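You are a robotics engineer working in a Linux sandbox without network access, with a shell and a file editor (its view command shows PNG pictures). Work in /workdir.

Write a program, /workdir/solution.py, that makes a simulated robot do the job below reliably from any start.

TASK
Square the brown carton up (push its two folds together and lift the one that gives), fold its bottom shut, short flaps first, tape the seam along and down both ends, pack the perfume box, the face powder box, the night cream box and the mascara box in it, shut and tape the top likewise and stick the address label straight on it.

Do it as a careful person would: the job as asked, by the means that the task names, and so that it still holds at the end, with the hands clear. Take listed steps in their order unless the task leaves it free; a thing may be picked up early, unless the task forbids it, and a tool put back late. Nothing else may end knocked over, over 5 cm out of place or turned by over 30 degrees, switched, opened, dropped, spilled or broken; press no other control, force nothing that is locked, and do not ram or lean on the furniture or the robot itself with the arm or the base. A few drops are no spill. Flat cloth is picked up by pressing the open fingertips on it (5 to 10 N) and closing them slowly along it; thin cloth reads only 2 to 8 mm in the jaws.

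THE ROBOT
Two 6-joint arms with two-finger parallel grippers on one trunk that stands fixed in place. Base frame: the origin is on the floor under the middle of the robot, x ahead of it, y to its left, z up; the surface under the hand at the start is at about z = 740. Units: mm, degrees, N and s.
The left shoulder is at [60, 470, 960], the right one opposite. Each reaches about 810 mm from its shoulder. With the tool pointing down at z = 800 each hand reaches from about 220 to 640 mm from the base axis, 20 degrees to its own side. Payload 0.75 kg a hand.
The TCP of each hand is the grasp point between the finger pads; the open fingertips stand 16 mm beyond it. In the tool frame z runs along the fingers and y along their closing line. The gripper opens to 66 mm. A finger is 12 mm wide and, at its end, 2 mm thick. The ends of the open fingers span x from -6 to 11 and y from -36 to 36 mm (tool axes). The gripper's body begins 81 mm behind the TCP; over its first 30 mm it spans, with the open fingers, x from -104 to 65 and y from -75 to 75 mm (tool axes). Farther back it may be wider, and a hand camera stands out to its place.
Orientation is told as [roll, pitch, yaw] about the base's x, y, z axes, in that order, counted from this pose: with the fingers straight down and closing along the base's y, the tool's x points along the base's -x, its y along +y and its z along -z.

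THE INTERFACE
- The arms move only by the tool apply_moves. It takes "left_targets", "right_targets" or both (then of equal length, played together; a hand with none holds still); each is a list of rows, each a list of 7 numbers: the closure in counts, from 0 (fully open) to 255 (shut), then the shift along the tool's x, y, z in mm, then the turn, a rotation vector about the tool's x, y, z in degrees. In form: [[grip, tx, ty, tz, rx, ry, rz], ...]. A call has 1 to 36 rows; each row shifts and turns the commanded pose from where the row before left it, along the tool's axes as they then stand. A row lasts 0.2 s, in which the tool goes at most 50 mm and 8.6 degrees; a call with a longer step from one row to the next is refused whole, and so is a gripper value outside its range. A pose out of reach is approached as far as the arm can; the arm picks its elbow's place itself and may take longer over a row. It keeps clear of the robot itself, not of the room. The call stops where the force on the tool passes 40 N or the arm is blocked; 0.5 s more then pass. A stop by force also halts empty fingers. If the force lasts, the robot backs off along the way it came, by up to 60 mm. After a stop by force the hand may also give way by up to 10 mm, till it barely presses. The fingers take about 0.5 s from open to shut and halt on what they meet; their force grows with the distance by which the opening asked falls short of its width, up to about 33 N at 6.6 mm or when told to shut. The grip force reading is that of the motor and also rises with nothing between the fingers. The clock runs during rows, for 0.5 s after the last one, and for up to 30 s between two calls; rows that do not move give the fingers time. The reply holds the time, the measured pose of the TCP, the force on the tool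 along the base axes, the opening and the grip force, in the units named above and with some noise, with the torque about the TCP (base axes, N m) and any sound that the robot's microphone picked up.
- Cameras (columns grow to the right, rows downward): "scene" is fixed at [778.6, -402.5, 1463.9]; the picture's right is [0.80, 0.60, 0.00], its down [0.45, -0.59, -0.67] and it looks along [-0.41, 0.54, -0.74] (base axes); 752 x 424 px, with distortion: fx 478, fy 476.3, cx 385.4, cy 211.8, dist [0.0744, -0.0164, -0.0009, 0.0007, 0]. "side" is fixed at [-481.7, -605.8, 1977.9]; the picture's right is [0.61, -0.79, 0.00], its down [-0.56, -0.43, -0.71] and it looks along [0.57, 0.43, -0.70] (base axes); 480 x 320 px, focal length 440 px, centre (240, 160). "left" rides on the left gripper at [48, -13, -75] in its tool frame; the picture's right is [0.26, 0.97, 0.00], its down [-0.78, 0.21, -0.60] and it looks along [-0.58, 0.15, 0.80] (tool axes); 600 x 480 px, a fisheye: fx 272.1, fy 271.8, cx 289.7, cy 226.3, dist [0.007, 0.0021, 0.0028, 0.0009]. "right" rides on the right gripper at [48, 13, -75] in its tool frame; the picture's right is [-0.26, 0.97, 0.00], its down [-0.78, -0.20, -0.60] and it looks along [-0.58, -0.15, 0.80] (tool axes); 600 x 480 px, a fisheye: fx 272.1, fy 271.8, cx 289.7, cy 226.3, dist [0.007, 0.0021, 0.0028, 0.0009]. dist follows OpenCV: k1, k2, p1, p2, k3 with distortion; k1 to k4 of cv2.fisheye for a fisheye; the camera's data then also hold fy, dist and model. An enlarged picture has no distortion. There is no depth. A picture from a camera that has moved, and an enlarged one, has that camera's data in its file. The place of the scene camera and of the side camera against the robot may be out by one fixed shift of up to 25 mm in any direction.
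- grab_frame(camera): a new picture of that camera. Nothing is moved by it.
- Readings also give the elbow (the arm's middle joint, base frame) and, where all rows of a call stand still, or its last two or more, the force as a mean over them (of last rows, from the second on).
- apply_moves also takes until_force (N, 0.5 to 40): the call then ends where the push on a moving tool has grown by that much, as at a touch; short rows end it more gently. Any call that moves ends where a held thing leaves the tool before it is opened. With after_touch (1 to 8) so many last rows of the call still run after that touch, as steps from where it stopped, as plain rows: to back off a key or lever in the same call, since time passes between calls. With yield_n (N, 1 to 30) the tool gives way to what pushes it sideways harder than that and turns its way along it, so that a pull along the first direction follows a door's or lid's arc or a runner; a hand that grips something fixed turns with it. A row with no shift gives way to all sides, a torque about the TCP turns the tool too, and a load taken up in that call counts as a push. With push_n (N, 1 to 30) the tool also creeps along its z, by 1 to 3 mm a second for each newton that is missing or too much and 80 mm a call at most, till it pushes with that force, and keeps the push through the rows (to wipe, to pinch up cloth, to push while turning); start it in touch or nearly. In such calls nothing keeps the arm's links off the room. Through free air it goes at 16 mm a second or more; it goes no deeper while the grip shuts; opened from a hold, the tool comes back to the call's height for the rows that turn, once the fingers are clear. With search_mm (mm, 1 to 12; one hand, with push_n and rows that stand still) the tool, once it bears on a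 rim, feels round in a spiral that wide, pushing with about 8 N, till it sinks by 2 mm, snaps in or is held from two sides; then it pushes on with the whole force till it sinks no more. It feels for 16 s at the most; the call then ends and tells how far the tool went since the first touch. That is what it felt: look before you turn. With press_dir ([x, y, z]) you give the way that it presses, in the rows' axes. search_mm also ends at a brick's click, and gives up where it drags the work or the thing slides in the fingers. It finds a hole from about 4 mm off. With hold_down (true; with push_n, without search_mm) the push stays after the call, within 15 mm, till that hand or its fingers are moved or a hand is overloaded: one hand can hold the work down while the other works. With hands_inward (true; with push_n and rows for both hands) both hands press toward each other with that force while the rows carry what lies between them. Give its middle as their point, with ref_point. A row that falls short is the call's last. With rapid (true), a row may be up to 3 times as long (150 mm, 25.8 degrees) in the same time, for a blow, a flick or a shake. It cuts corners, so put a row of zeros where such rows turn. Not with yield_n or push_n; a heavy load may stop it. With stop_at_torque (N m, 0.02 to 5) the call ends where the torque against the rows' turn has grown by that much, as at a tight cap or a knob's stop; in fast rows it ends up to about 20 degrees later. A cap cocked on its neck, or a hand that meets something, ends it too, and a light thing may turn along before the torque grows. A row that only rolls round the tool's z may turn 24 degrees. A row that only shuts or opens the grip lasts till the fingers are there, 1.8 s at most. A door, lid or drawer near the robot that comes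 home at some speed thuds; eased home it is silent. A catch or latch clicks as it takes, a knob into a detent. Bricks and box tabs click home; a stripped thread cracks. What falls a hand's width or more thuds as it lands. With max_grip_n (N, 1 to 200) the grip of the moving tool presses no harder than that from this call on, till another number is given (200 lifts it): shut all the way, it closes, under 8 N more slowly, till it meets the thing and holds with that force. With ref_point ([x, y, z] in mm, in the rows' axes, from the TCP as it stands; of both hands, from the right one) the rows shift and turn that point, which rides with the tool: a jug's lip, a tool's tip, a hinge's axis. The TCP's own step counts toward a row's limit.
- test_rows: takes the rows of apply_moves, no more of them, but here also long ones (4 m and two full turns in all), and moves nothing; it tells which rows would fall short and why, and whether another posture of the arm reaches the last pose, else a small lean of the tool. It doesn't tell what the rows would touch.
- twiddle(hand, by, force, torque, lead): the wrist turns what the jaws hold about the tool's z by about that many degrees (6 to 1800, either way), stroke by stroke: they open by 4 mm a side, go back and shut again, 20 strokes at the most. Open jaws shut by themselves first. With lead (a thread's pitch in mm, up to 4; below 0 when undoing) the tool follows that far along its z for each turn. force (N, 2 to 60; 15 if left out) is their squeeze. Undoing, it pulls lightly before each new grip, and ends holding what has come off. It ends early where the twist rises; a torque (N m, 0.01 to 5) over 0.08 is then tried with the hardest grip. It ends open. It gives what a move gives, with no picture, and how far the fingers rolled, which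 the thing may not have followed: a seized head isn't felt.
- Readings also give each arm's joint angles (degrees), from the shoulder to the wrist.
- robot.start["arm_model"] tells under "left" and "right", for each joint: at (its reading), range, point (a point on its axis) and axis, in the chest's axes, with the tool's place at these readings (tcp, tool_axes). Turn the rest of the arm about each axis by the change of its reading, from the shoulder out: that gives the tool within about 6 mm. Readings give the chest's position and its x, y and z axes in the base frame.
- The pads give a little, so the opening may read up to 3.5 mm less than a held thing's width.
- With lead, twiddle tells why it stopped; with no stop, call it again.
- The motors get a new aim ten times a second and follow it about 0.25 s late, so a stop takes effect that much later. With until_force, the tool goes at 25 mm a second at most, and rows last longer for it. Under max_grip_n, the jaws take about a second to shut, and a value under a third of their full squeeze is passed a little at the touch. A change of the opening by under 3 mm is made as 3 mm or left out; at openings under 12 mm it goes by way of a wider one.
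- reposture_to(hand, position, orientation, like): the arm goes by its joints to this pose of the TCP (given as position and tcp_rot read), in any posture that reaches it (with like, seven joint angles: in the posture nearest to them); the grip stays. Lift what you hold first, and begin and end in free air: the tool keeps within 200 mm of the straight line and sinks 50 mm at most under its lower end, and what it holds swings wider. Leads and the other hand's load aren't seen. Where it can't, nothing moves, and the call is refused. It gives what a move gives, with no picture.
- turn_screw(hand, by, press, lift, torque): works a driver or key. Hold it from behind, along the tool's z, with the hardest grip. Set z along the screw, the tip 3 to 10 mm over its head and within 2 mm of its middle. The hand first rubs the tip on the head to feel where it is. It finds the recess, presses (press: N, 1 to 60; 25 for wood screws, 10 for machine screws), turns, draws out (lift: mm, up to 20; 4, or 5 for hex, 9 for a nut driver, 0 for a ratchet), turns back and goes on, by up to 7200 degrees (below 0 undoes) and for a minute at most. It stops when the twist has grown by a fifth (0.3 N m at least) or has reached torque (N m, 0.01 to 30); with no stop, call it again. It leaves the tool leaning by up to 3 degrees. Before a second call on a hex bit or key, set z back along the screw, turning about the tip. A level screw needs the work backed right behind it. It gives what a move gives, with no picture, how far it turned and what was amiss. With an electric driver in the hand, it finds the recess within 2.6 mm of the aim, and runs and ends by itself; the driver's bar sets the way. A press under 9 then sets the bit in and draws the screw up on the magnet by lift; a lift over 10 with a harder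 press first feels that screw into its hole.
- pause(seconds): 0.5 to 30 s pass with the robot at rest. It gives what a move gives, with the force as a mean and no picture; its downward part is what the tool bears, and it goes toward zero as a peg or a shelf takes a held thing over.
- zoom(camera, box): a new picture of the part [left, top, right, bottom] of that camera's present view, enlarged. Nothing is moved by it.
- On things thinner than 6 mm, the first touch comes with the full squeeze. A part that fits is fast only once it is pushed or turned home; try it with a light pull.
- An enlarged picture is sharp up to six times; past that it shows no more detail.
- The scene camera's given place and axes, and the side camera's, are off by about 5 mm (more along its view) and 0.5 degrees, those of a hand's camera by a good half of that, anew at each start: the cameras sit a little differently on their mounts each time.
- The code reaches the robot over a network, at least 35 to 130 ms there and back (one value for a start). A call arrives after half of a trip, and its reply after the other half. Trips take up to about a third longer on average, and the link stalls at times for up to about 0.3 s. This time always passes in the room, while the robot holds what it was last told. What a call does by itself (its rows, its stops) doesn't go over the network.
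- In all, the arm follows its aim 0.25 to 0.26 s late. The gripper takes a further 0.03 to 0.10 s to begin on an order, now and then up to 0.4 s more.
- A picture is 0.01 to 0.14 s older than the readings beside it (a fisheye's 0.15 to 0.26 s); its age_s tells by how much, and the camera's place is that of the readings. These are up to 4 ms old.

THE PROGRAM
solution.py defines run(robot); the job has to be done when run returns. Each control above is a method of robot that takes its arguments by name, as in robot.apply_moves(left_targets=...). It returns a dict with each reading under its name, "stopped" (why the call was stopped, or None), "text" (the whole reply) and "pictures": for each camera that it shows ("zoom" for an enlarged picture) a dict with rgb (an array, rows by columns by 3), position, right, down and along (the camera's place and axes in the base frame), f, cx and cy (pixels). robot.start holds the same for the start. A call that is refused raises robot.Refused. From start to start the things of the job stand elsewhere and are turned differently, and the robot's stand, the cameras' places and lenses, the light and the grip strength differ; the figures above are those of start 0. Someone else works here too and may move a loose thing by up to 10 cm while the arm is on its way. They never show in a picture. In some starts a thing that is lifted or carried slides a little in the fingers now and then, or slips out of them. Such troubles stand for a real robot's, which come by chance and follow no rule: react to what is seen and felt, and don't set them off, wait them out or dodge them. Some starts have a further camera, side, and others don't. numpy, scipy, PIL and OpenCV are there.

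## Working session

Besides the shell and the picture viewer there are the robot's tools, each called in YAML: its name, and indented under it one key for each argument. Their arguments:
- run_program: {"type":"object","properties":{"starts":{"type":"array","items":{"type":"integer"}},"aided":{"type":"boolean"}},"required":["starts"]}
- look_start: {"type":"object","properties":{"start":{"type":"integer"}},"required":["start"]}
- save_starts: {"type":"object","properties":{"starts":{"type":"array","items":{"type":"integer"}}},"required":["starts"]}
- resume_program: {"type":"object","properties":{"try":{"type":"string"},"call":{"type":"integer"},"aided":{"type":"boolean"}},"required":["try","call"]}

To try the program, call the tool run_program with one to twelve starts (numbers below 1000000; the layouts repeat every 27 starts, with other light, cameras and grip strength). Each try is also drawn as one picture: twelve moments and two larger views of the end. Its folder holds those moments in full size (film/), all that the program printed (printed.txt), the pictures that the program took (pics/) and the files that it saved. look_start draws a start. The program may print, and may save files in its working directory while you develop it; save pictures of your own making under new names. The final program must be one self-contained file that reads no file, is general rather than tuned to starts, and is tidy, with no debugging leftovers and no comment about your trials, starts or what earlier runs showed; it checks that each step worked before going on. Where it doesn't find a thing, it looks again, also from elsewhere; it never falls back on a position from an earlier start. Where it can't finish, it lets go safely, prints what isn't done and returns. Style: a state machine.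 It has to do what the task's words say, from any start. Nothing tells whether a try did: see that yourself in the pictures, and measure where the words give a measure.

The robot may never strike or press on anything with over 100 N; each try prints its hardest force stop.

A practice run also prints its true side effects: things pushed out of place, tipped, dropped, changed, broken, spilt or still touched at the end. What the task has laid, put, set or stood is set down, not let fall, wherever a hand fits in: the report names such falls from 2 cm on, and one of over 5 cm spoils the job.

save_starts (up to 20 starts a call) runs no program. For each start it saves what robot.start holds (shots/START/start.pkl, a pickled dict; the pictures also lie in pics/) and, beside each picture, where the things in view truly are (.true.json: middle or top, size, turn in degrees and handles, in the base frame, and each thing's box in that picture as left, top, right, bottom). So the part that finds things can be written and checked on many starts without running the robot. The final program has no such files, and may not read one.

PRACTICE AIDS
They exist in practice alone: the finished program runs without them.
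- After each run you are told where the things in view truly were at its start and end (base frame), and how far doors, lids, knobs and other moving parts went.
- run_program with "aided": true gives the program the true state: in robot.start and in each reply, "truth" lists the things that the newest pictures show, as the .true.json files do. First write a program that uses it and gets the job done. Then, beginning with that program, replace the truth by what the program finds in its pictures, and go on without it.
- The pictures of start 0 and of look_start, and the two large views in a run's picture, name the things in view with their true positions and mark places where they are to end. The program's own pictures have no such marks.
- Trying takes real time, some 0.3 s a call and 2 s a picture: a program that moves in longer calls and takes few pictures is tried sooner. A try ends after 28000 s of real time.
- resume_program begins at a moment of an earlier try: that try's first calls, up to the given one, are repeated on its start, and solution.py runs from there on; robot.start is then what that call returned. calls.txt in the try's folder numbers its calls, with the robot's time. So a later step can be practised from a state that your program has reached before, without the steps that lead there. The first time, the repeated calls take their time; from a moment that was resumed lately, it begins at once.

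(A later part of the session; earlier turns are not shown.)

```bash
cd /workdir && cat dev/dbg.py dev/mock.py dev/mk.sh; cat /tmp/c2.py; cat dev/calib.py
```

```text
# ---- dev only
import pickle, time, os
np.set_printoptions(precision=1,suppress=True,linewidth=200)
Pose.__repr__=lambda s:'%s z%s y%s'%(s.p.round(1),(s.R[:,2]*100).round(),(s.R[:,1]*100).round())
OFF={1:([0.82,-0.13,-0.14,-1.1,-0.61,5.31],[-0.81,0.28,-0.55,1.49,1.48,-5.46])}
def mkrig(robot,s=1):
    if 'arm_model' not in robot.start: robot.start['arm_model']=pickle.load(open('/workdir/shots/%d/start.pkl'%s,'rb'))['arm_model']
    g=Rig(robot); g.left.offset,g.right.offset=map(vec,OFF[s])
    g.note(robot.pause(seconds=.8))
    for a in g.arms: a.guess_aim(); a.grip=0 if a.width>62 else 255
    import glob; best=None; STATES.clear()
    for f in sorted(glob.glob('/workdir/runs/*/states.pkl'))[-12:]:
        for t,st in pickle.load(open(f,'rb')):
            d=sum(np.abs(x['q']-a.q).sum() for x,a in zip(st,g.arms))+abs(t-g.reply['time_s'])*.05
            if best is None or d<best[0]: best=d,st
    if best and best[0]<2.5:
        for x,a in zip(best[1],g.arms): a.__dict__.update({k:v for k,v in x.items() if k!='q'}); a.aim=a.fk(a.q_aim)
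        print('restored',round(best[0],2))
    return g
def show(g,tag='',arms=None):
    print(tag,'t',g.reply['time_s'],g.reply['stopped'] or '',[l for l in g.reply['text'].split('\n') if 'sound' in l or 'heard' in l] or '')
    for a in arms or g.arms: print('   ',a.name[0],a.pose,'e',a.pose.p-a.goal.p,'F',a.force,'w',a.width)
def truth(g,cam='scene',box=None,show=True):
    r=g.robot.zoom(camera=cam,box=box) if box else g.robot.grab_frame(camera=cam)
    T={t['name'].replace('brown carton','c'):t for t in r.get('truth',[])}
    if show: print('    T',' | '.join('%s %s'%(n[2:].replace(' flap','').replace('bottom','B').replace('top','T'),t['now']) for n,t in T.items() if 'now' in t),*[(T[k].get('centre',T[k].get('top')),T[k]['yaw'],T[k].get('tilt')) for k in('c','c inside') if k in T])
    return T
def campose(a): return a.pose@Pose((48,-13*a.side,-75),np.array([[.26*a.side,.97,0],[-.78,.21*a.side,-.6],[-.58,.15*a.side,.8]]).T)
def peek(g,a,P,half=60,show=True):
    c=campose(a).inv()@vec(P); r=np.hypot(c[0],c[1]); t=np.arctan2(r,c[2])*272/r; u,v=290+c[0]*t,226+c[1]*t
    u,v=np.clip(u,half,600-half),np.clip(v,half,480-half)
    return truth(g,a.name,[int(u-half),int(v-half),int(u+half),int(v+half)],show)
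STATES=[]
def end(): pickle.dump(STATES,open('states.pkl','wb')); print('-'*1500)
CP={'left wall':(101.7,0,0),'right wall':(-101.7,0,0),'back wall':(0,71.7,0)}
CV={'left bottom flap':(100,0,-42),'right bottom flap':(-100,0,-42),'left top flap':(100,0,42),'right top flap':(-100,0,42),
    'front bottom flap':(0,-70,-46),'back bottom flap':(0,70,-46),'front top flap':(0,-70,46),'back top flap':(0,70,46)}
def cpose(T):
    A=[];B=[]
    for k,p in CP.items():
        if 'c '+k in T: A.append(p);B.append(T['c '+k]['centre'])
    for k,p in CV.items():
        if 'c '+k in T: A.append(p);B.append(T['c '+k]['pivot'])
    if 'c' in T: A.append((0,-71.7,0));B.append(T['c']['centre'])
    A=vec(A);B=vec(B); R=Rotation.align_vectors(B-B.mean(0),A-A.mean(0))[0].as_matrix()
    return Pose(B.mean(0)-R@A.mean(0),R)
def flaps(T): return ' '.join('%s=%s'%(''.join(w[0] for w in n.split()[1:3]),t['now']) for n,t in sorted(T.items()) if 'now' in t)
def go(g,a,P,grip=None):
    qs=a.postures(P)
    if not qs: raise Trouble('no posture %s'%P)
    q=min(qs,key=lambda q:np.abs(q-a.q_goal).sum()); g.swing(a,q,grip); return q
def snap(g,a,box=None):
    r=g.robot.zoom(camera=a.name,box=box) if box else g.robot.grab_frame(camera=a.name)
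    v=View(r['pictures']['zoom' if box else a.name]); v.pose=a.pose@(a.reading.inv()@v.pose); return v
def ortho(v,F,u0,u1,v0,v1,S=4,name=None,step=10):
    u,w=np.meshgrid(np.arange(u0*S,u1*S)/S,np.arange(v1*S,v0*S,-1)/S)
    im=v.pick(v.rgb,v.project(F@np.stack([u,w,0*u],-1))).copy()
    for a in range(u0,u1,step): cv2.line(im,((a-u0)*S,0),((a-u0)*S,9999 if a%(2*step)==0 else 8),(0,255,255),1); cv2.putText(im,str(a),((a-u0)*S,18),0,.35,(255,255,255))
    for a in range(v0,v1,step): cv2.line(im,(0,(v1-a)*S),(9999 if a%(2*step)==0 else 8,(v1-a)*S),(0,255,255),1); cv2.putText(im,str(a),(8,(v1-a)*S),0,.35,(255,255,255))
    if name: cv2.imwrite(name,im[...,::-1])
    return im
HOLD=Pose((234.2,-32.8,0)).inv()@Pose((49,0,-7.5),tool_axes((sind(20),0,-cosd(20)),x=(-1,0,0)))
def gunp(p,a,m=EY,n=EZ):
    gx=-(cosd(a)*m+sind(a)*n); gy=-sind(a)*m+cosd(a)*n; return Pose(p,np.stack([gx,gy,cross(gx,gy)],1))
def lookp(a,eye,target,xhint):
    d=unit(vec(target)-vec(eye)); Rm=tool_axes(d,x=xhint)@rot((0,10,0)); return Pose(eye,Rm)@Pose((-48,13*a.side,75))
def zoomat(g,a,P,half=60):
    c=campose(a).inv()@vec(P); r=np.hypot(c[0],c[1]); t=np.arctan2(r,c[2])*272/r; u,v=290+c[0]*t,226+c[1]*t
    u,v=np.clip(u,half,600-half),np.clip(v,half,480-half)
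    return snap(g,a,[int(u-half),int(v-half),int(u+half),int(v+half)])
def szoom(g,P,half=50,cam='scene'):
    if not hasattr(g,'sv'): g.sv={k:View(v) for k,v in pickle.load(open('/workdir/shots/1/start.pkl','rb'))['pictures'].items()}
    u,v=g.sv[cam].project(vec(P)); return truth(g,cam,[int(u-half*1.3),int(v-half),int(u+half*1.3),int(v+half)],0)
def TT(g,cams=('scene','side')):
    """truth from several cameras merged"""
    T={}
    for c in cams:
        try: T.update(truth(g,c,[100,0,600,400] if c=='scene' else [60,20,420,300] if c=='side' else None,0))
        except g.robot.Refused: pass
    return T
def walls(T):
    return {k[2:]:(t['centre'],t.get('now')) for k,t in T.items() if k=='c' or k.endswith('wall')}
def enter(g,a,ways,grip=None):
    path=[ways[0]]+sample(ways[0],ways[1:],20,5); e=a.entries(path)
    if not e: raise Trouble('no entry %s %s'%(a.name,[a.postures(w) for w in (ways[0],ways[-1])]))
    g.swing(a,e[0][0],grip); return e[0][0]
TIP=vec(4.5,0,16)
def station(T):
    """upright frame of the standing carton: x along the seam (away from the robot), origin on the table"""
    c=cpose(T); x=c.R[:,0]*np.sign(c.R[0,0]+c.R[1,0]); return Pose((c.p[0],c.p[1],TABLE),rot(np.degrees(np.arctan2(x[1],x[0]))*EZ))
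def dense(ways,step=20): return [ways[0]]+sample(ways[0],ways[1:],step,5)
def reach(room,a,ways,grip=None,but=('carton',)):
    path,qs,gap=room.choose(a,[dense(ways)],but=but); room.travel(a,qs[0],grip); return gap
def heading(S): return np.degrees(np.arctan2(S.R[1,0],S.R[0,0]))
def gunballs():
    """the gun as balls in the roller-centred frame"""
    b=[(0,0,z,13) for z in(-17,0,17)]+[(-11,24,z,8) for z in(-22,0,22)]+[(x-232,35,0,18) for x in range(-50,70,25)]
    b+=[(-112+40*cosd(a),60+40*sind(a),z,16) for a in range(0,360,36) for z in(-14,14)]+[(x,y,z,12) for x,y in((-25,10),(-50,20),(-150,30)) for z in(-18,18)]
    return vec(b)
def carry_gun(room,a):
    b=gunballs(); room.carried[a]=np.c_[HOLD.inv()@b[:,:3],b[:,3]]; a.load=(0.33,HOLD.inv()@vec(-102,45,0))
def take_gun(g,room,H=vec(331,392,769)):
    L=g.left; G=Pose(H+(48,0,-7),tool_axes((sind(20),0,-cosd(20)),x=(-1,0,0)))
    reach(room,L,[G.back(100),G],0); g.move(L,G.back(50),free=True)
    g.move(L,G,step=10); g.set_grip(L,255); hold=Pose(H).inv()@G; N=H+(240,-33,-29)
    def gun(s,r=None,d=(0,0,0)): return Pose(H).turned(EX*(45*s if r is None else r),N).turned(EY*45*s,N).shifted(d)
    L.load=(0.15,hold.inv()@vec(130,10,0))
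    g.play({L:[gun(s,d=(-20*s,0,0))@hold for s in np.linspace(0,1,16)[1:]]}); carry_gun(room,L)
    g.play({L:[gun(1,45+45*s,d=(-20,0,80*s))@hold for s in np.linspace(0,1,12)[1:]]})
def says(g): return [l for l in g.reply['text'].split('\n') if not l.startswith(('left','right','chest','time','stops so'))]
ROLLER=HOLD.inv().p
def gunhold(g,T,tag=''):
    """true hold (TCP in the roller-centred frame) from truth; turn about the closing axis and shift only"""
    L=g.left; t=T['red tape gun']; P=L.pose.inv()@vec([t['handles'][0],t['centre']]); M=vec([(-234.2,32.8,0),(-140.8,50,0)])
    def H(x): return (HOLD.inv().turned(x[0]*EY,(0,0,0))).shifted((x[1],x[2],x[3]))
    x=least_squares(lambda x:(H(x)@M-P).ravel(),np.zeros(4)); print(tag,'slip',x.x,'res',x.fun)
    return H(x.x).inv()
def trueroller(T,S):
    t=T.get('red tape gun')
    if not t or not t.get('handles'): return None
    h,c=S.inv()@vec([t['handles'][0],t['centre']]); d=c-h; a=np.degrees(np.arctan2(-d[2],-d[0])); 
    for sg in (1,):
        G=gunp((0,0,0),0,EX); e=G.R@vec(93.4,17.2,0); a0=np.degrees(np.arctan2(-e[2],-e[0])); al=a-a0
        G=gunp((0,0,0),al,EX); r=c-G@vec(-140.8,50,0); r[1]=c[1]+d[1]*1.45
    return np.r_[r,wrap(al)]
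GRIP=Pose((42,0,-7),tool_axes((0,0,-1),x=(-1,0,0)))
def take_gun2(g,room,H):
    global HOLD
    L=g.left; G=H@GRIP; HOLD=Pose((234.2,-32.8,0)).inv()@GRIP
    reach(room,L,[G.back(100),G],0); g.move(L,G.back(50),free=True)
    g.move(L,G,step=10); g.set_grip(L,255); N=H@vec(120,80.5,-26)
    g.play({L:[G.turned(-H.R[:,0]*a,N) for a in np.linspace(0,55,14)[1:]]}); carry_gun(room,L)
    up=G.turned(-H.R[:,0]*90,N); up=up.turned(up.R[:,2]*-50*1,up.p)
    if (up@HOLD.inv().p)[2]>up.p[2]: up=up.turned(up.R[:,2]*100,up.p)
    g.move(L,Pose(G.p+(0,0,260),up.R),step=15,turn=4)
HEARD=[]
_note=Rig.note
def note(self,reply):
    HEARD.extend(l for l in reply['text'].split('\n') if not l.startswith(('left','right','chest','time','stops so'))); _note(self,reply)
    STATES.append((reply['time_s'],[{k:getattr(a,k) for k in ('q','q_aim','q_goal','trim','lag','load','grip')} for a in self.arms])); return reply
Rig.note=note
def heard():
    h=HEARD[:]; HEARD.clear(); return [x.replace('heard: ','') for x in h]
def gunpath(H):
    G=H@GRIP; N=H@vec(120,80.5,-26); up=G.turned(-H.R[:,0]*90,N); up=up.turned(up.R[:,2]*-50*1,up.p)
    if (up@HOLD.inv().p)[2]>up.p[2]: up=up.turned(up.R[:,2]*100,up.p)
    return [G.turned(-H.R[:,0]*a,N) for a in np.linspace(0,55,14)],Pose(G.p+(0,0,260),up.R)
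def world(g,room,T):
    for n,t in T.items():
        if n.endswith('box') or n=='label feeder': room.blocks[n]=Block.standing(t['centre'],t['yaw'],t['size'])
    room.blocks['feeder']=Block.standing((565,-240),0,(145,120,77))
"""Kinematic stand-in for the robot: catches coding errors and unreachable poses. usage: mock.py START"""
import sys,pickle,json,glob,os,runpy,numpy as np
from scipy.spatial.transform import Rotation
def things(s):
    T={}
    for f in glob.glob('/workdir/shots/%d/pics/*.true.json'%s)+glob.glob('/workdir/runs/*_start%d/pics/00[0-9]_*.true.json'%s):
        for t in json.load(open(f))['things']: T.setdefault(t['name'],t)
    return T
class Mock:
    class Refused(Exception): pass
    def __init__(s,M,n):
        s.M=M; s.start=pickle.load(open('/workdir/shots/%d/start.pkl'%n,'rb')); s.truth=list(things(n).values()); s.start['truth']=s.truth
        s.arms={k:M['Arm'](k,s.start) for k in('left','right')}; s.t=0; s.calls=0; s.pics=0; s.held={k:0 for k in s.arms}
    def reply(s):
        r={'time_s':round(s.t,1),'stopped':None,'text':'','pictures':{}}; s.calls+=1
        for k,a in s.arms.items():
            q=a.q_aim+a.sag(a.q_aim); P=a.fk(q)
            r.update({k+'_position':P.p.tolist(),k+'_tcp_rot':Rotation.from_matrix(P.R@s.M['TOOL_DOWN']).as_euler('xyz',degrees=True).tolist(),k+'_joint angles':np.insert(q,2,0).tolist(),
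              k+'_width':max(s.held[k],66*(1-a.grip/255)),k+'_contact_force':[0,0,0],k+'_moment':[0,0,0],k+'_grasp_force':0})
        return r
    def apply_moves(s,left_targets=None,right_targets=None,**o):
        if left_targets and right_targets: assert len(left_targets)==len(right_targets)
        for k,rows in(('left',left_targets),('right',right_targets)):
            a=s.arms[k]
            for r in rows or []:
                assert len(rows)<=36 and 0<=r[0]<=255 and np.linalg.norm(r[1:4])<=50 and np.linalg.norm(r[4:])<=8.6,r
                a.aim=a.aim@s.M['Pose'](r[1:4],s.M['rot'](r[4:])); a.q_aim,miss=a.ik(a.aim,a.q_aim); a.grip=r[0]
                if miss>2 and not os.environ.get('QUIET'): print('MOCK: row falls short',k,round(miss),a.q_aim.round())
        s.t+=.2*len(left_targets or right_targets)+.6; return s.reply()
    def pause(s,seconds): assert seconds>=.5; s.t+=seconds; return s.reply()
    def reposture_to(s,hand,position,orientation,like):
        a=s.arms[hand]; a.q_aim=np.delete(like,2); a.aim=a.fk(a.q_aim); s.t+=2; return s.reply()
    def grab_frame(s,camera): s.pics+=1; s.calls+=1; return {'pictures':{camera:s.start['pictures'][camera]},'truth':s.truth}
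    def zoom(s,camera,box): s.pics+=1; s.calls+=1; return {'pictures':{'zoom':s.start['pictures'][camera]},'truth':s.truth}
def load():
    M={'__name__':'sol'}; exec(compile(open('/workdir/solution.py').read(),'/workdir/solution.py','exec'),M); M['end']=lambda:None; return M
if __name__=='__main__':
    os.makedirs('/tmp/mock',exist_ok=True); os.chdir('/tmp/mock')
    for n in map(int,sys.argv[1:]):
        M=load(); r=Mock(M,n); M['run'](r); print('mock',n,'time',round(r.t),'calls',r.calls,'pictures',r.pics)
#!/bin/bash
# mk.sh < experiment : builds solution.py from the parts plus stdin
cd /workdir; cat dev/core.py $(ls dev/p_*.py 2>/dev/null) dev/dbg.py - > solution.py; python3 -m py_compile solution.py
exec(open('/workdir/dev/calib.py').read())
def first(S):
    M=[];X=[]
    for s in S:
        O=(100,-400); G=level(O,(700,900),6.,TABLE+8)
        x,w=scan(s.shows('card',G)-s.shows('table',G),O,6.,(230,340),ring=25); x[2]=wrap(x[2],180)
        y,share,err=fit([s],lambda x:flat_carton(pose6(x)),np.r_[x,0,0,0],(20,20,8,15,4,4),'card',(20,12,6,3))
        M.append(Match(s,flat_carton(pose6(y)),'card',3)); X.append(y[:3])
    return M,np.median(X,0)
SP=vec(1,.7,.8,2,1.2,4,2,2,2,.25,.25,.25)
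def solve(A,S,M,x0,dims=False):
    arms=list(A.values())
    def res(p):
        global EXT,SLIT
        for i,a in enumerate(arms): a.offset,a.skew=np.split(p[3+12*i:15+12*i]*SP,2)
        for s in S: s.place()
        b=0
        if dims: EXT,SLIT,b=p[27],6+p[28],p[29]
        c=corners(flat_carton(lying(x0+p[:3])))
        return np.concatenate([softened(m.misses(c)+b/np.linalg.norm(m.normals,axis=1)**1*0+b*np.linalg.norm(m.normals,axis=1),1.5)/2.5 for m in M]+[p[3:27],p[27:]/10])
    r=least_squares(res,np.zeros(30 if dims else 27)); res(r.x); return r.x
if __name__=='__main__':
  for st in (1,4,26):
    EXT,SLIT=0,6
    A,S,T=loadcal(st); S=S[2:]; M,x0=first(S); p=solve(A,S,M,x0,True); x=x0+p[:3]
    M=[Match(s,flat_carton(lying(x)),'card',3) for s in S]; p=solve(A,S,M,x,True); x=x+p[:3]
    print(st,'carton',x,'true',trueflat(T),'dims',p[27:])
    for a in A.values(): print('  ',a.offset,a.skew)
    c=corners(flat_carton(lying(x))); print('   rms',vec([m.misses(c).std() for m in M]))
    if st==4:
      for s in S:
        y,share,err=fit([s],lambda x:flat_carton(pose6(x)),np.r_[x,0,0,0],(20,20,8,15,4,4),'card',(3,3)); print('   ',s.q.round(),y-np.r_[x,0,0,0],err)
import pickle,sys,glob,time,json
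exec(open('/workdir/dev/core.py').read())
for f in sorted(glob.glob('/workdir/dev/p_*.py')): exec(open(f).read())
np.set_printoptions(precision=2,suppress=True,linewidth=200)
def loadcal(s,run='072'):
    d=pickle.load(open('/workdir/runs/%s_start%d/cal.pkl'%(run,s),'rb')); A={k:Arm(k,d['start']) for k in('left','right')}; S=[]; T={}
    for v in d['views']:
        a=A[v['arm']]; a.q=v['q']; a.reading=Pose(*v['reading']); x=Sight(v['pic'],a); x.v=v; S.append(x)
        for t in v['truth']: T[t['name']]=t
    return A,S,T
def trueflat(T):
    c=(vec(T['brown carton left wall']['centre'])+vec(T['brown carton right wall']['centre']))/2; d=vec(T['brown carton left wall']['pivot'])-T['brown carton back wall']['pivot']
    ax=vec(T['brown carton left wall']['centre'])-T['brown carton right wall']['centre']
    return vec(c[0],c[1],np.degrees(np.arctan2(ax[1],ax[0]))-90)
def pose6(x): return Pose((x[0],x[1],TABLE+x[3]),rot(x[2]*EZ)@rot((x[4],x[5],0)))
def overlay(s,blocks,m=None,k=2):
    im=cv2.resize(np.uint8(s.rgb[...,::-1]),None,fx=k,fy=k,interpolation=cv2.INTER_CUBIC); a,b,t,_=s.rim(blocks,3); c=corners(blocks)
    for p in s.project(c[a]+t*(c[b]-c[a])): cv2.circle(im,tuple(np.int32((p+.5)*k-.5)),1,(0,0,255),-1)
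    if m is not None:
        for p in m.pixels: cv2.circle(im,tuple(np.int32((p+.5)*k-.5)),1,(0,255,0),-1)
    return im
def calibrated(st):
    import os
    A,S,T=loadcal(st); f='/tmp/cal%d.pkl'%st
    if not os.path.exists(f):
        src=open('/tmp/c2.py').read(); exec(src[src.index('def first'):src.index("if __name__")],globals())
        M,x0=first(S[2:]); p=solve(A,S[2:],M,x0); x=x0+p[:3]; M=[Match(s,flat_carton(lying(x)),'card',3) for s in S[2:]]; x=x+solve(A,S[2:],M,x)[:3]
        pickle.dump((x,[(a.offset,a.skew) for a in A.values()]),open(f,'wb'))
    x,o=pickle.load(open(f,'rb'))
    for a,k in zip(A.values(),o): a.offset,a.skew=k
    for s in S: s.place()
    return A,S,T,x
```

```bash
cd /workdir; for r in 032 033 034 037 038; do echo "=== $r"; awk '/^def run/{p=1} p' runs/${r}_start1/solution.py; done
```

```text
=== 032
def run(robot):
    g=mkrig(robot); L,R=g.arms
    box=[170,60,520,330]; C=(-1,0,16); X=460
    # drag
    p=Pose((395,60,752),tool_axes((0,0,-1),y=(0,1,0))).back(16)
    go(g,L,p.shifted((0,0,50)),0); g.move(L,p,step=12,push=((0,0,-7),(4,0,16))); g.move(L,p.shifted((X-395,0,0)),step=12,push=((0,0,-7),(4,0,16)))
    g.move(L,p.shifted((X-395,0,70)),grip=255); T=truth(g,'scene',box,0); print(walls(T))
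    def tl(y,z,t): return Pose((X,y,z),tool_axes((0,-sind(t),-cosd(t)),y=(1,0,0)))@Pose(-vec(C))
    def tr(y,z,t): return Pose((X,y,z),tool_axes((0,sind(t),-cosd(t)),y=(-1,0,0)))@Pose(-vec(C))
    y0=T['c left wall']['centre'][1]+70; a,b=19,22
    l0=tl(y0+12,740+11*sind(a),a); r0=tr(y0-352,740+11*sind(b),b)
    go(g,L,l0.shifted((0,0,60))); go(g,R,r0.shifted((0,0,60)),255)
    g.move_both([l0.shifted((0,0,12))],[r0.shifted((0,0,12))],step=15,free=True)
    g.play({L:sample(L.goal,[l0],4)+[l0]*2,R:sample(R.goal,[r0],4)+[r0]*2},pushes={L:((0,0,-8),C),R:((0,0,-8),C)})
    zl,zr=(L.pose@C)[2],(R.pose@C)[2]; print(zl,zr)
    l1=tl(y0,zl,a); r1=tr(y0-340,zr+5.7,b)
    g.play({L:sample(L.goal,[l1],3),R:sample(R.goal,[r1.shifted((0,-10,0)),r1],3)},pushes={L:((0,0,-2),C)})
    for F in (10,25):
        g.play({L:[l1]*3,R:[r1]*3},pushes={L:((0,-F,-2),C),R:((0,F,0),C)}); print(F,L.pose@C,R.pose@C,truth(g,'scene',box,0)['c left wall']['now'])
    tip=R.pose@C; tl0=L.pose@C
    def arc(t): return tr(tip[1]+140*(cosd(2)-cosd(t)),tip[2]+140*(sind(t)-sind(2)),b)
    a0=2
    for t,F,lam in ((8,25,19),(16,18,19),(30,10,25),(45,6,38),(60,4,40),(75,3,40),(90,2,40),(103,2,45)):
        P={L:((0,-F,-3),C),R:((0,F,0),C)}; l2=tl(tl0[1],zl+11*(sind(lam)-sind(a)),lam)
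        s=g.play({L:[L.goal.toward(l2,x) for x in np.linspace(0,1,6)[1:]],R:[arc(x) for x in np.linspace(a0,t,6)[1:]]+[arc(t)]},pushes=P); a0=t
        T=truth(g,'scene',box,0); print(t,F,s,L.pose.p-l2.p,R.pose.p-arc(t).p,L.force,R.force,flaps(T))
    g.play({R:[arc(x) for x in np.linspace(a0,40,12)]}); T=truth(g,'scene',box,0); print(flaps(T))
    g.move_both([L.goal.shifted((0,10,10)),L.goal.shifted((-40,60,160))],[R.goal.shifted((0,-15,20)),R.goal.shifted((-60,-40,80))])
    T=TT(g); print(flaps(T),walls(T))
    end()
=== 033
def run(robot):
    g=mkrig(robot); L,R=g.arms
    g.swing(L,vec(0,-20,100,0,80,0),grip=0)
    T=TT(g); c=vec(T['c back wall']['centre'])
    ps=55; G=Pose(c+(-116+15,-44,0),tool_axes((cosd(ps),sind(ps),0),x=(1,0,0)))
    pre=G.back(55); pre=pre.turned(-pre.R[:,0]*8*np.sign(pre.R[2,1])*-1,pre.p); print(G,pre,R.postures(G),R.q)
    if pre.R[2,2]>0: pre=G.back(55); pre=pre.turned(-pre.R[:,0]*8*np.sign(pre.R[2,1]),pre.p)
    go(g,R,pre.shifted((0,-30,90)),60); g.move(R,pre,free=True); TT(g)
    g.move(R,G,step=12); g.set_grip(R,255); show(g,'grip',[R]); T=TT(g); print(flaps(T))
    G1=Pose((G.p[0]+40,G.p[1],1015),G.R); g.move(R,G1,step=15); T=TT(g); print(flaps(T))
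    G2=Pose((492,-14,1015),rot(90*EY)@G.R); print(R.postures(G2),R.q)
    g.move(R,G2,step=15,turn=5); T=TT(g); print(flaps(T),walls(T))
    G3=G2.shifted((0,0,957-1015)); g.move(R,G3,step=8); T=TT(g); print(flaps(T),walls(T))
    g.set_grip(R,150); g.move(R,G3.shifted((0,-20,50)),G3.shifted((-60,-150,80))); T=TT(g); print(flaps(T),walls(T))
    end()
=== 034
def run(robot):
    g=mkrig(robot); L,R=g.arms; C=vec(4,0,16)
    T=TT(g,('side',)); H=vec(T['c back wall']['centre'])+(-1.7,100,15); t0=T['c right wall']['now']
    def at(t,off=0):
        n=vec(cosd(t),sind(t),0); d=vec(-sind(t),cosd(t),0); m=vec(cosd(t/2+45),sind(t/2+45),0)
        return Pose(H+d*105+n*(7+off),tool_axes(-m*sind(65)-EZ*cosd(65),x=-EZ))@Pose(-C)
    go(g,L,at(t0,40).shifted((0,0,60)),255); g.move(L,at(t0,20),free=True)
    for top in (100,115,130,145):
        g.play({L:[at(t) for t in np.arange(t0,top+1,4)]}); T=TT(g,('side',)); print(top,flaps(T),L.force)
        g.play({L:[at(t) for t in np.arange(top,t0-1,-4)]}); T=TT(g,('side',)); print('  back',flaps(T),L.force)
    end()
=== 037
def run(robot):
    g=mkrig(robot); L,R=g.arms; C=vec(4,0,16)
    T=TT(g,('side',)); print(flaps(T)); Hs={L:vec(T['c left bottom flap']['pivot']),R:vec(T['c right bottom flap']['pivot'])}; n0=unit(Hs[L]-Hs[R]); print(Hs.values())
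    def at(a,f,off=0):
        n=n0*a.side; lam=np.interp(f,[0,90,135],[55,30,22]); up=-n*sind(f)+EZ*cosd(f); out=n*cosd(f)+EZ*sind(f)
        return Pose(Hs[a]+up*48+out*(5+off)+EX*6,tool_axes(-n*sind(lam)-EZ*cosd(lam),x=-EX))@Pose(-C)
    for a in g.arms: g.move(a,a.goal.shifted((0,40*a.side,30))); print(enter(g,a,[at(a,0,70),at(a,0),at(a,90),at(a,135)],255))
    g.move_both([at(L,0,15)],[at(R,0,15)],free=True)
    for top in (30,60,90,115,135):
        g.play({a:[at(a,t) for t in np.arange(0,top+1,5)] for a in g.arms}); T=TT(g,('side',)); print(top,flaps(T),L.force,L.pose.p-L.goal.p,R.force,R.pose.p-R.goal.p)
        g.play({a:[at(a,t) for t in np.arange(top,-1,-8)]+[at(a,0,10)] for a in g.arms}); T=TT(g,('side',)); print('  back',flaps(T),T['c back wall']['centre'])
    g.note(robot.pause(seconds=20)); T=TT(g,('side',)); print('  later',flaps(T))
    end()
=== 038
def run(robot):
    g=mkrig(robot); L,R=g.arms; room=Room(g)
    g.move_both([L.goal.shifted((0,40,60))],[R.goal.shifted((0,-40,60))])
    T=TT(g); S=station(T); print(S,heading(S),flaps(T))
    room.blocks['carton']=Block.standing(S.p,heading(S),(208,148,232))
    room.travel(L,vec(0,-20,100,0,80,0),255)
    def G(S,z=217): return S@Pose((-30,-72,z),tool_axes((sind(30),0,-cosd(30)),x=-EZ))
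    S1=Pose((430,40,TABLE),rot(25*EZ))
    ways=[G(S,280),G(S),G(S,222)]+[G(S.toward(S1,t),222) for t in np.linspace(0,1,8)]+[G(S1),G(S1,280)]
    reach(room,R,ways,100); g.move(R,ways[1],step=12); g.set_grip(R,255); print(R.width)
    g.move(R,*ways[2:-1],step=12,turn=4); g.set_grip(R,170); g.move(R,ways[-1],step=15)
    T=TT(g); S=station(T); print(S,heading(S),flaps(T)); room.blocks['carton']=Block.standing(S.p,heading(S),(208,148,232))
    def at(a,f,off=0,s=-35):
        n=EY*a.side; lam=np.interp(f,[0,90],[55,40]); up=-n*sind(f)+EZ*cosd(f); out=n*cosd(f)+EZ*sind(f)
        return S@Pose(vec(s,70*a.side,162)+up*50+out*(6+off),tool_axes(-n*sind(lam)-EZ*cosd(lam),x=-EZ))@Pose(-TIP)
    def F(a,f,N): return (S.R@(-N*(EY*a.side*cosd(f)+EZ*sind(f))),TIP)
    for a in (R,L): reach(room,a,[at(a,0,50),at(a,0),at(a,45),at(a,90)],255)
    g.move_both([at(L,0,12)],[at(R,0,12)],free=True)
    for f0,f1 in ((0,15),(15,30),(30,60),(60,90)):
        fs=list(np.linspace(f0,f1,7))+[f1]
        g.play({a:[at(a,f) for f in fs] for a in g.arms},pushes={a:[F(a,f,4) for f in fs] for a in g.arms})
        T=TT(g,('side',)); print(f1,flaps(T),L.force,L.pose.p-L.goal.p,R.force,R.pose.p-R.goal.p)
    g.play({R:[at(R,f) for f in np.linspace(90,30,10)]}); T=TT(g); print(flaps(T),station(T),heading(station(T)))
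    end()
```

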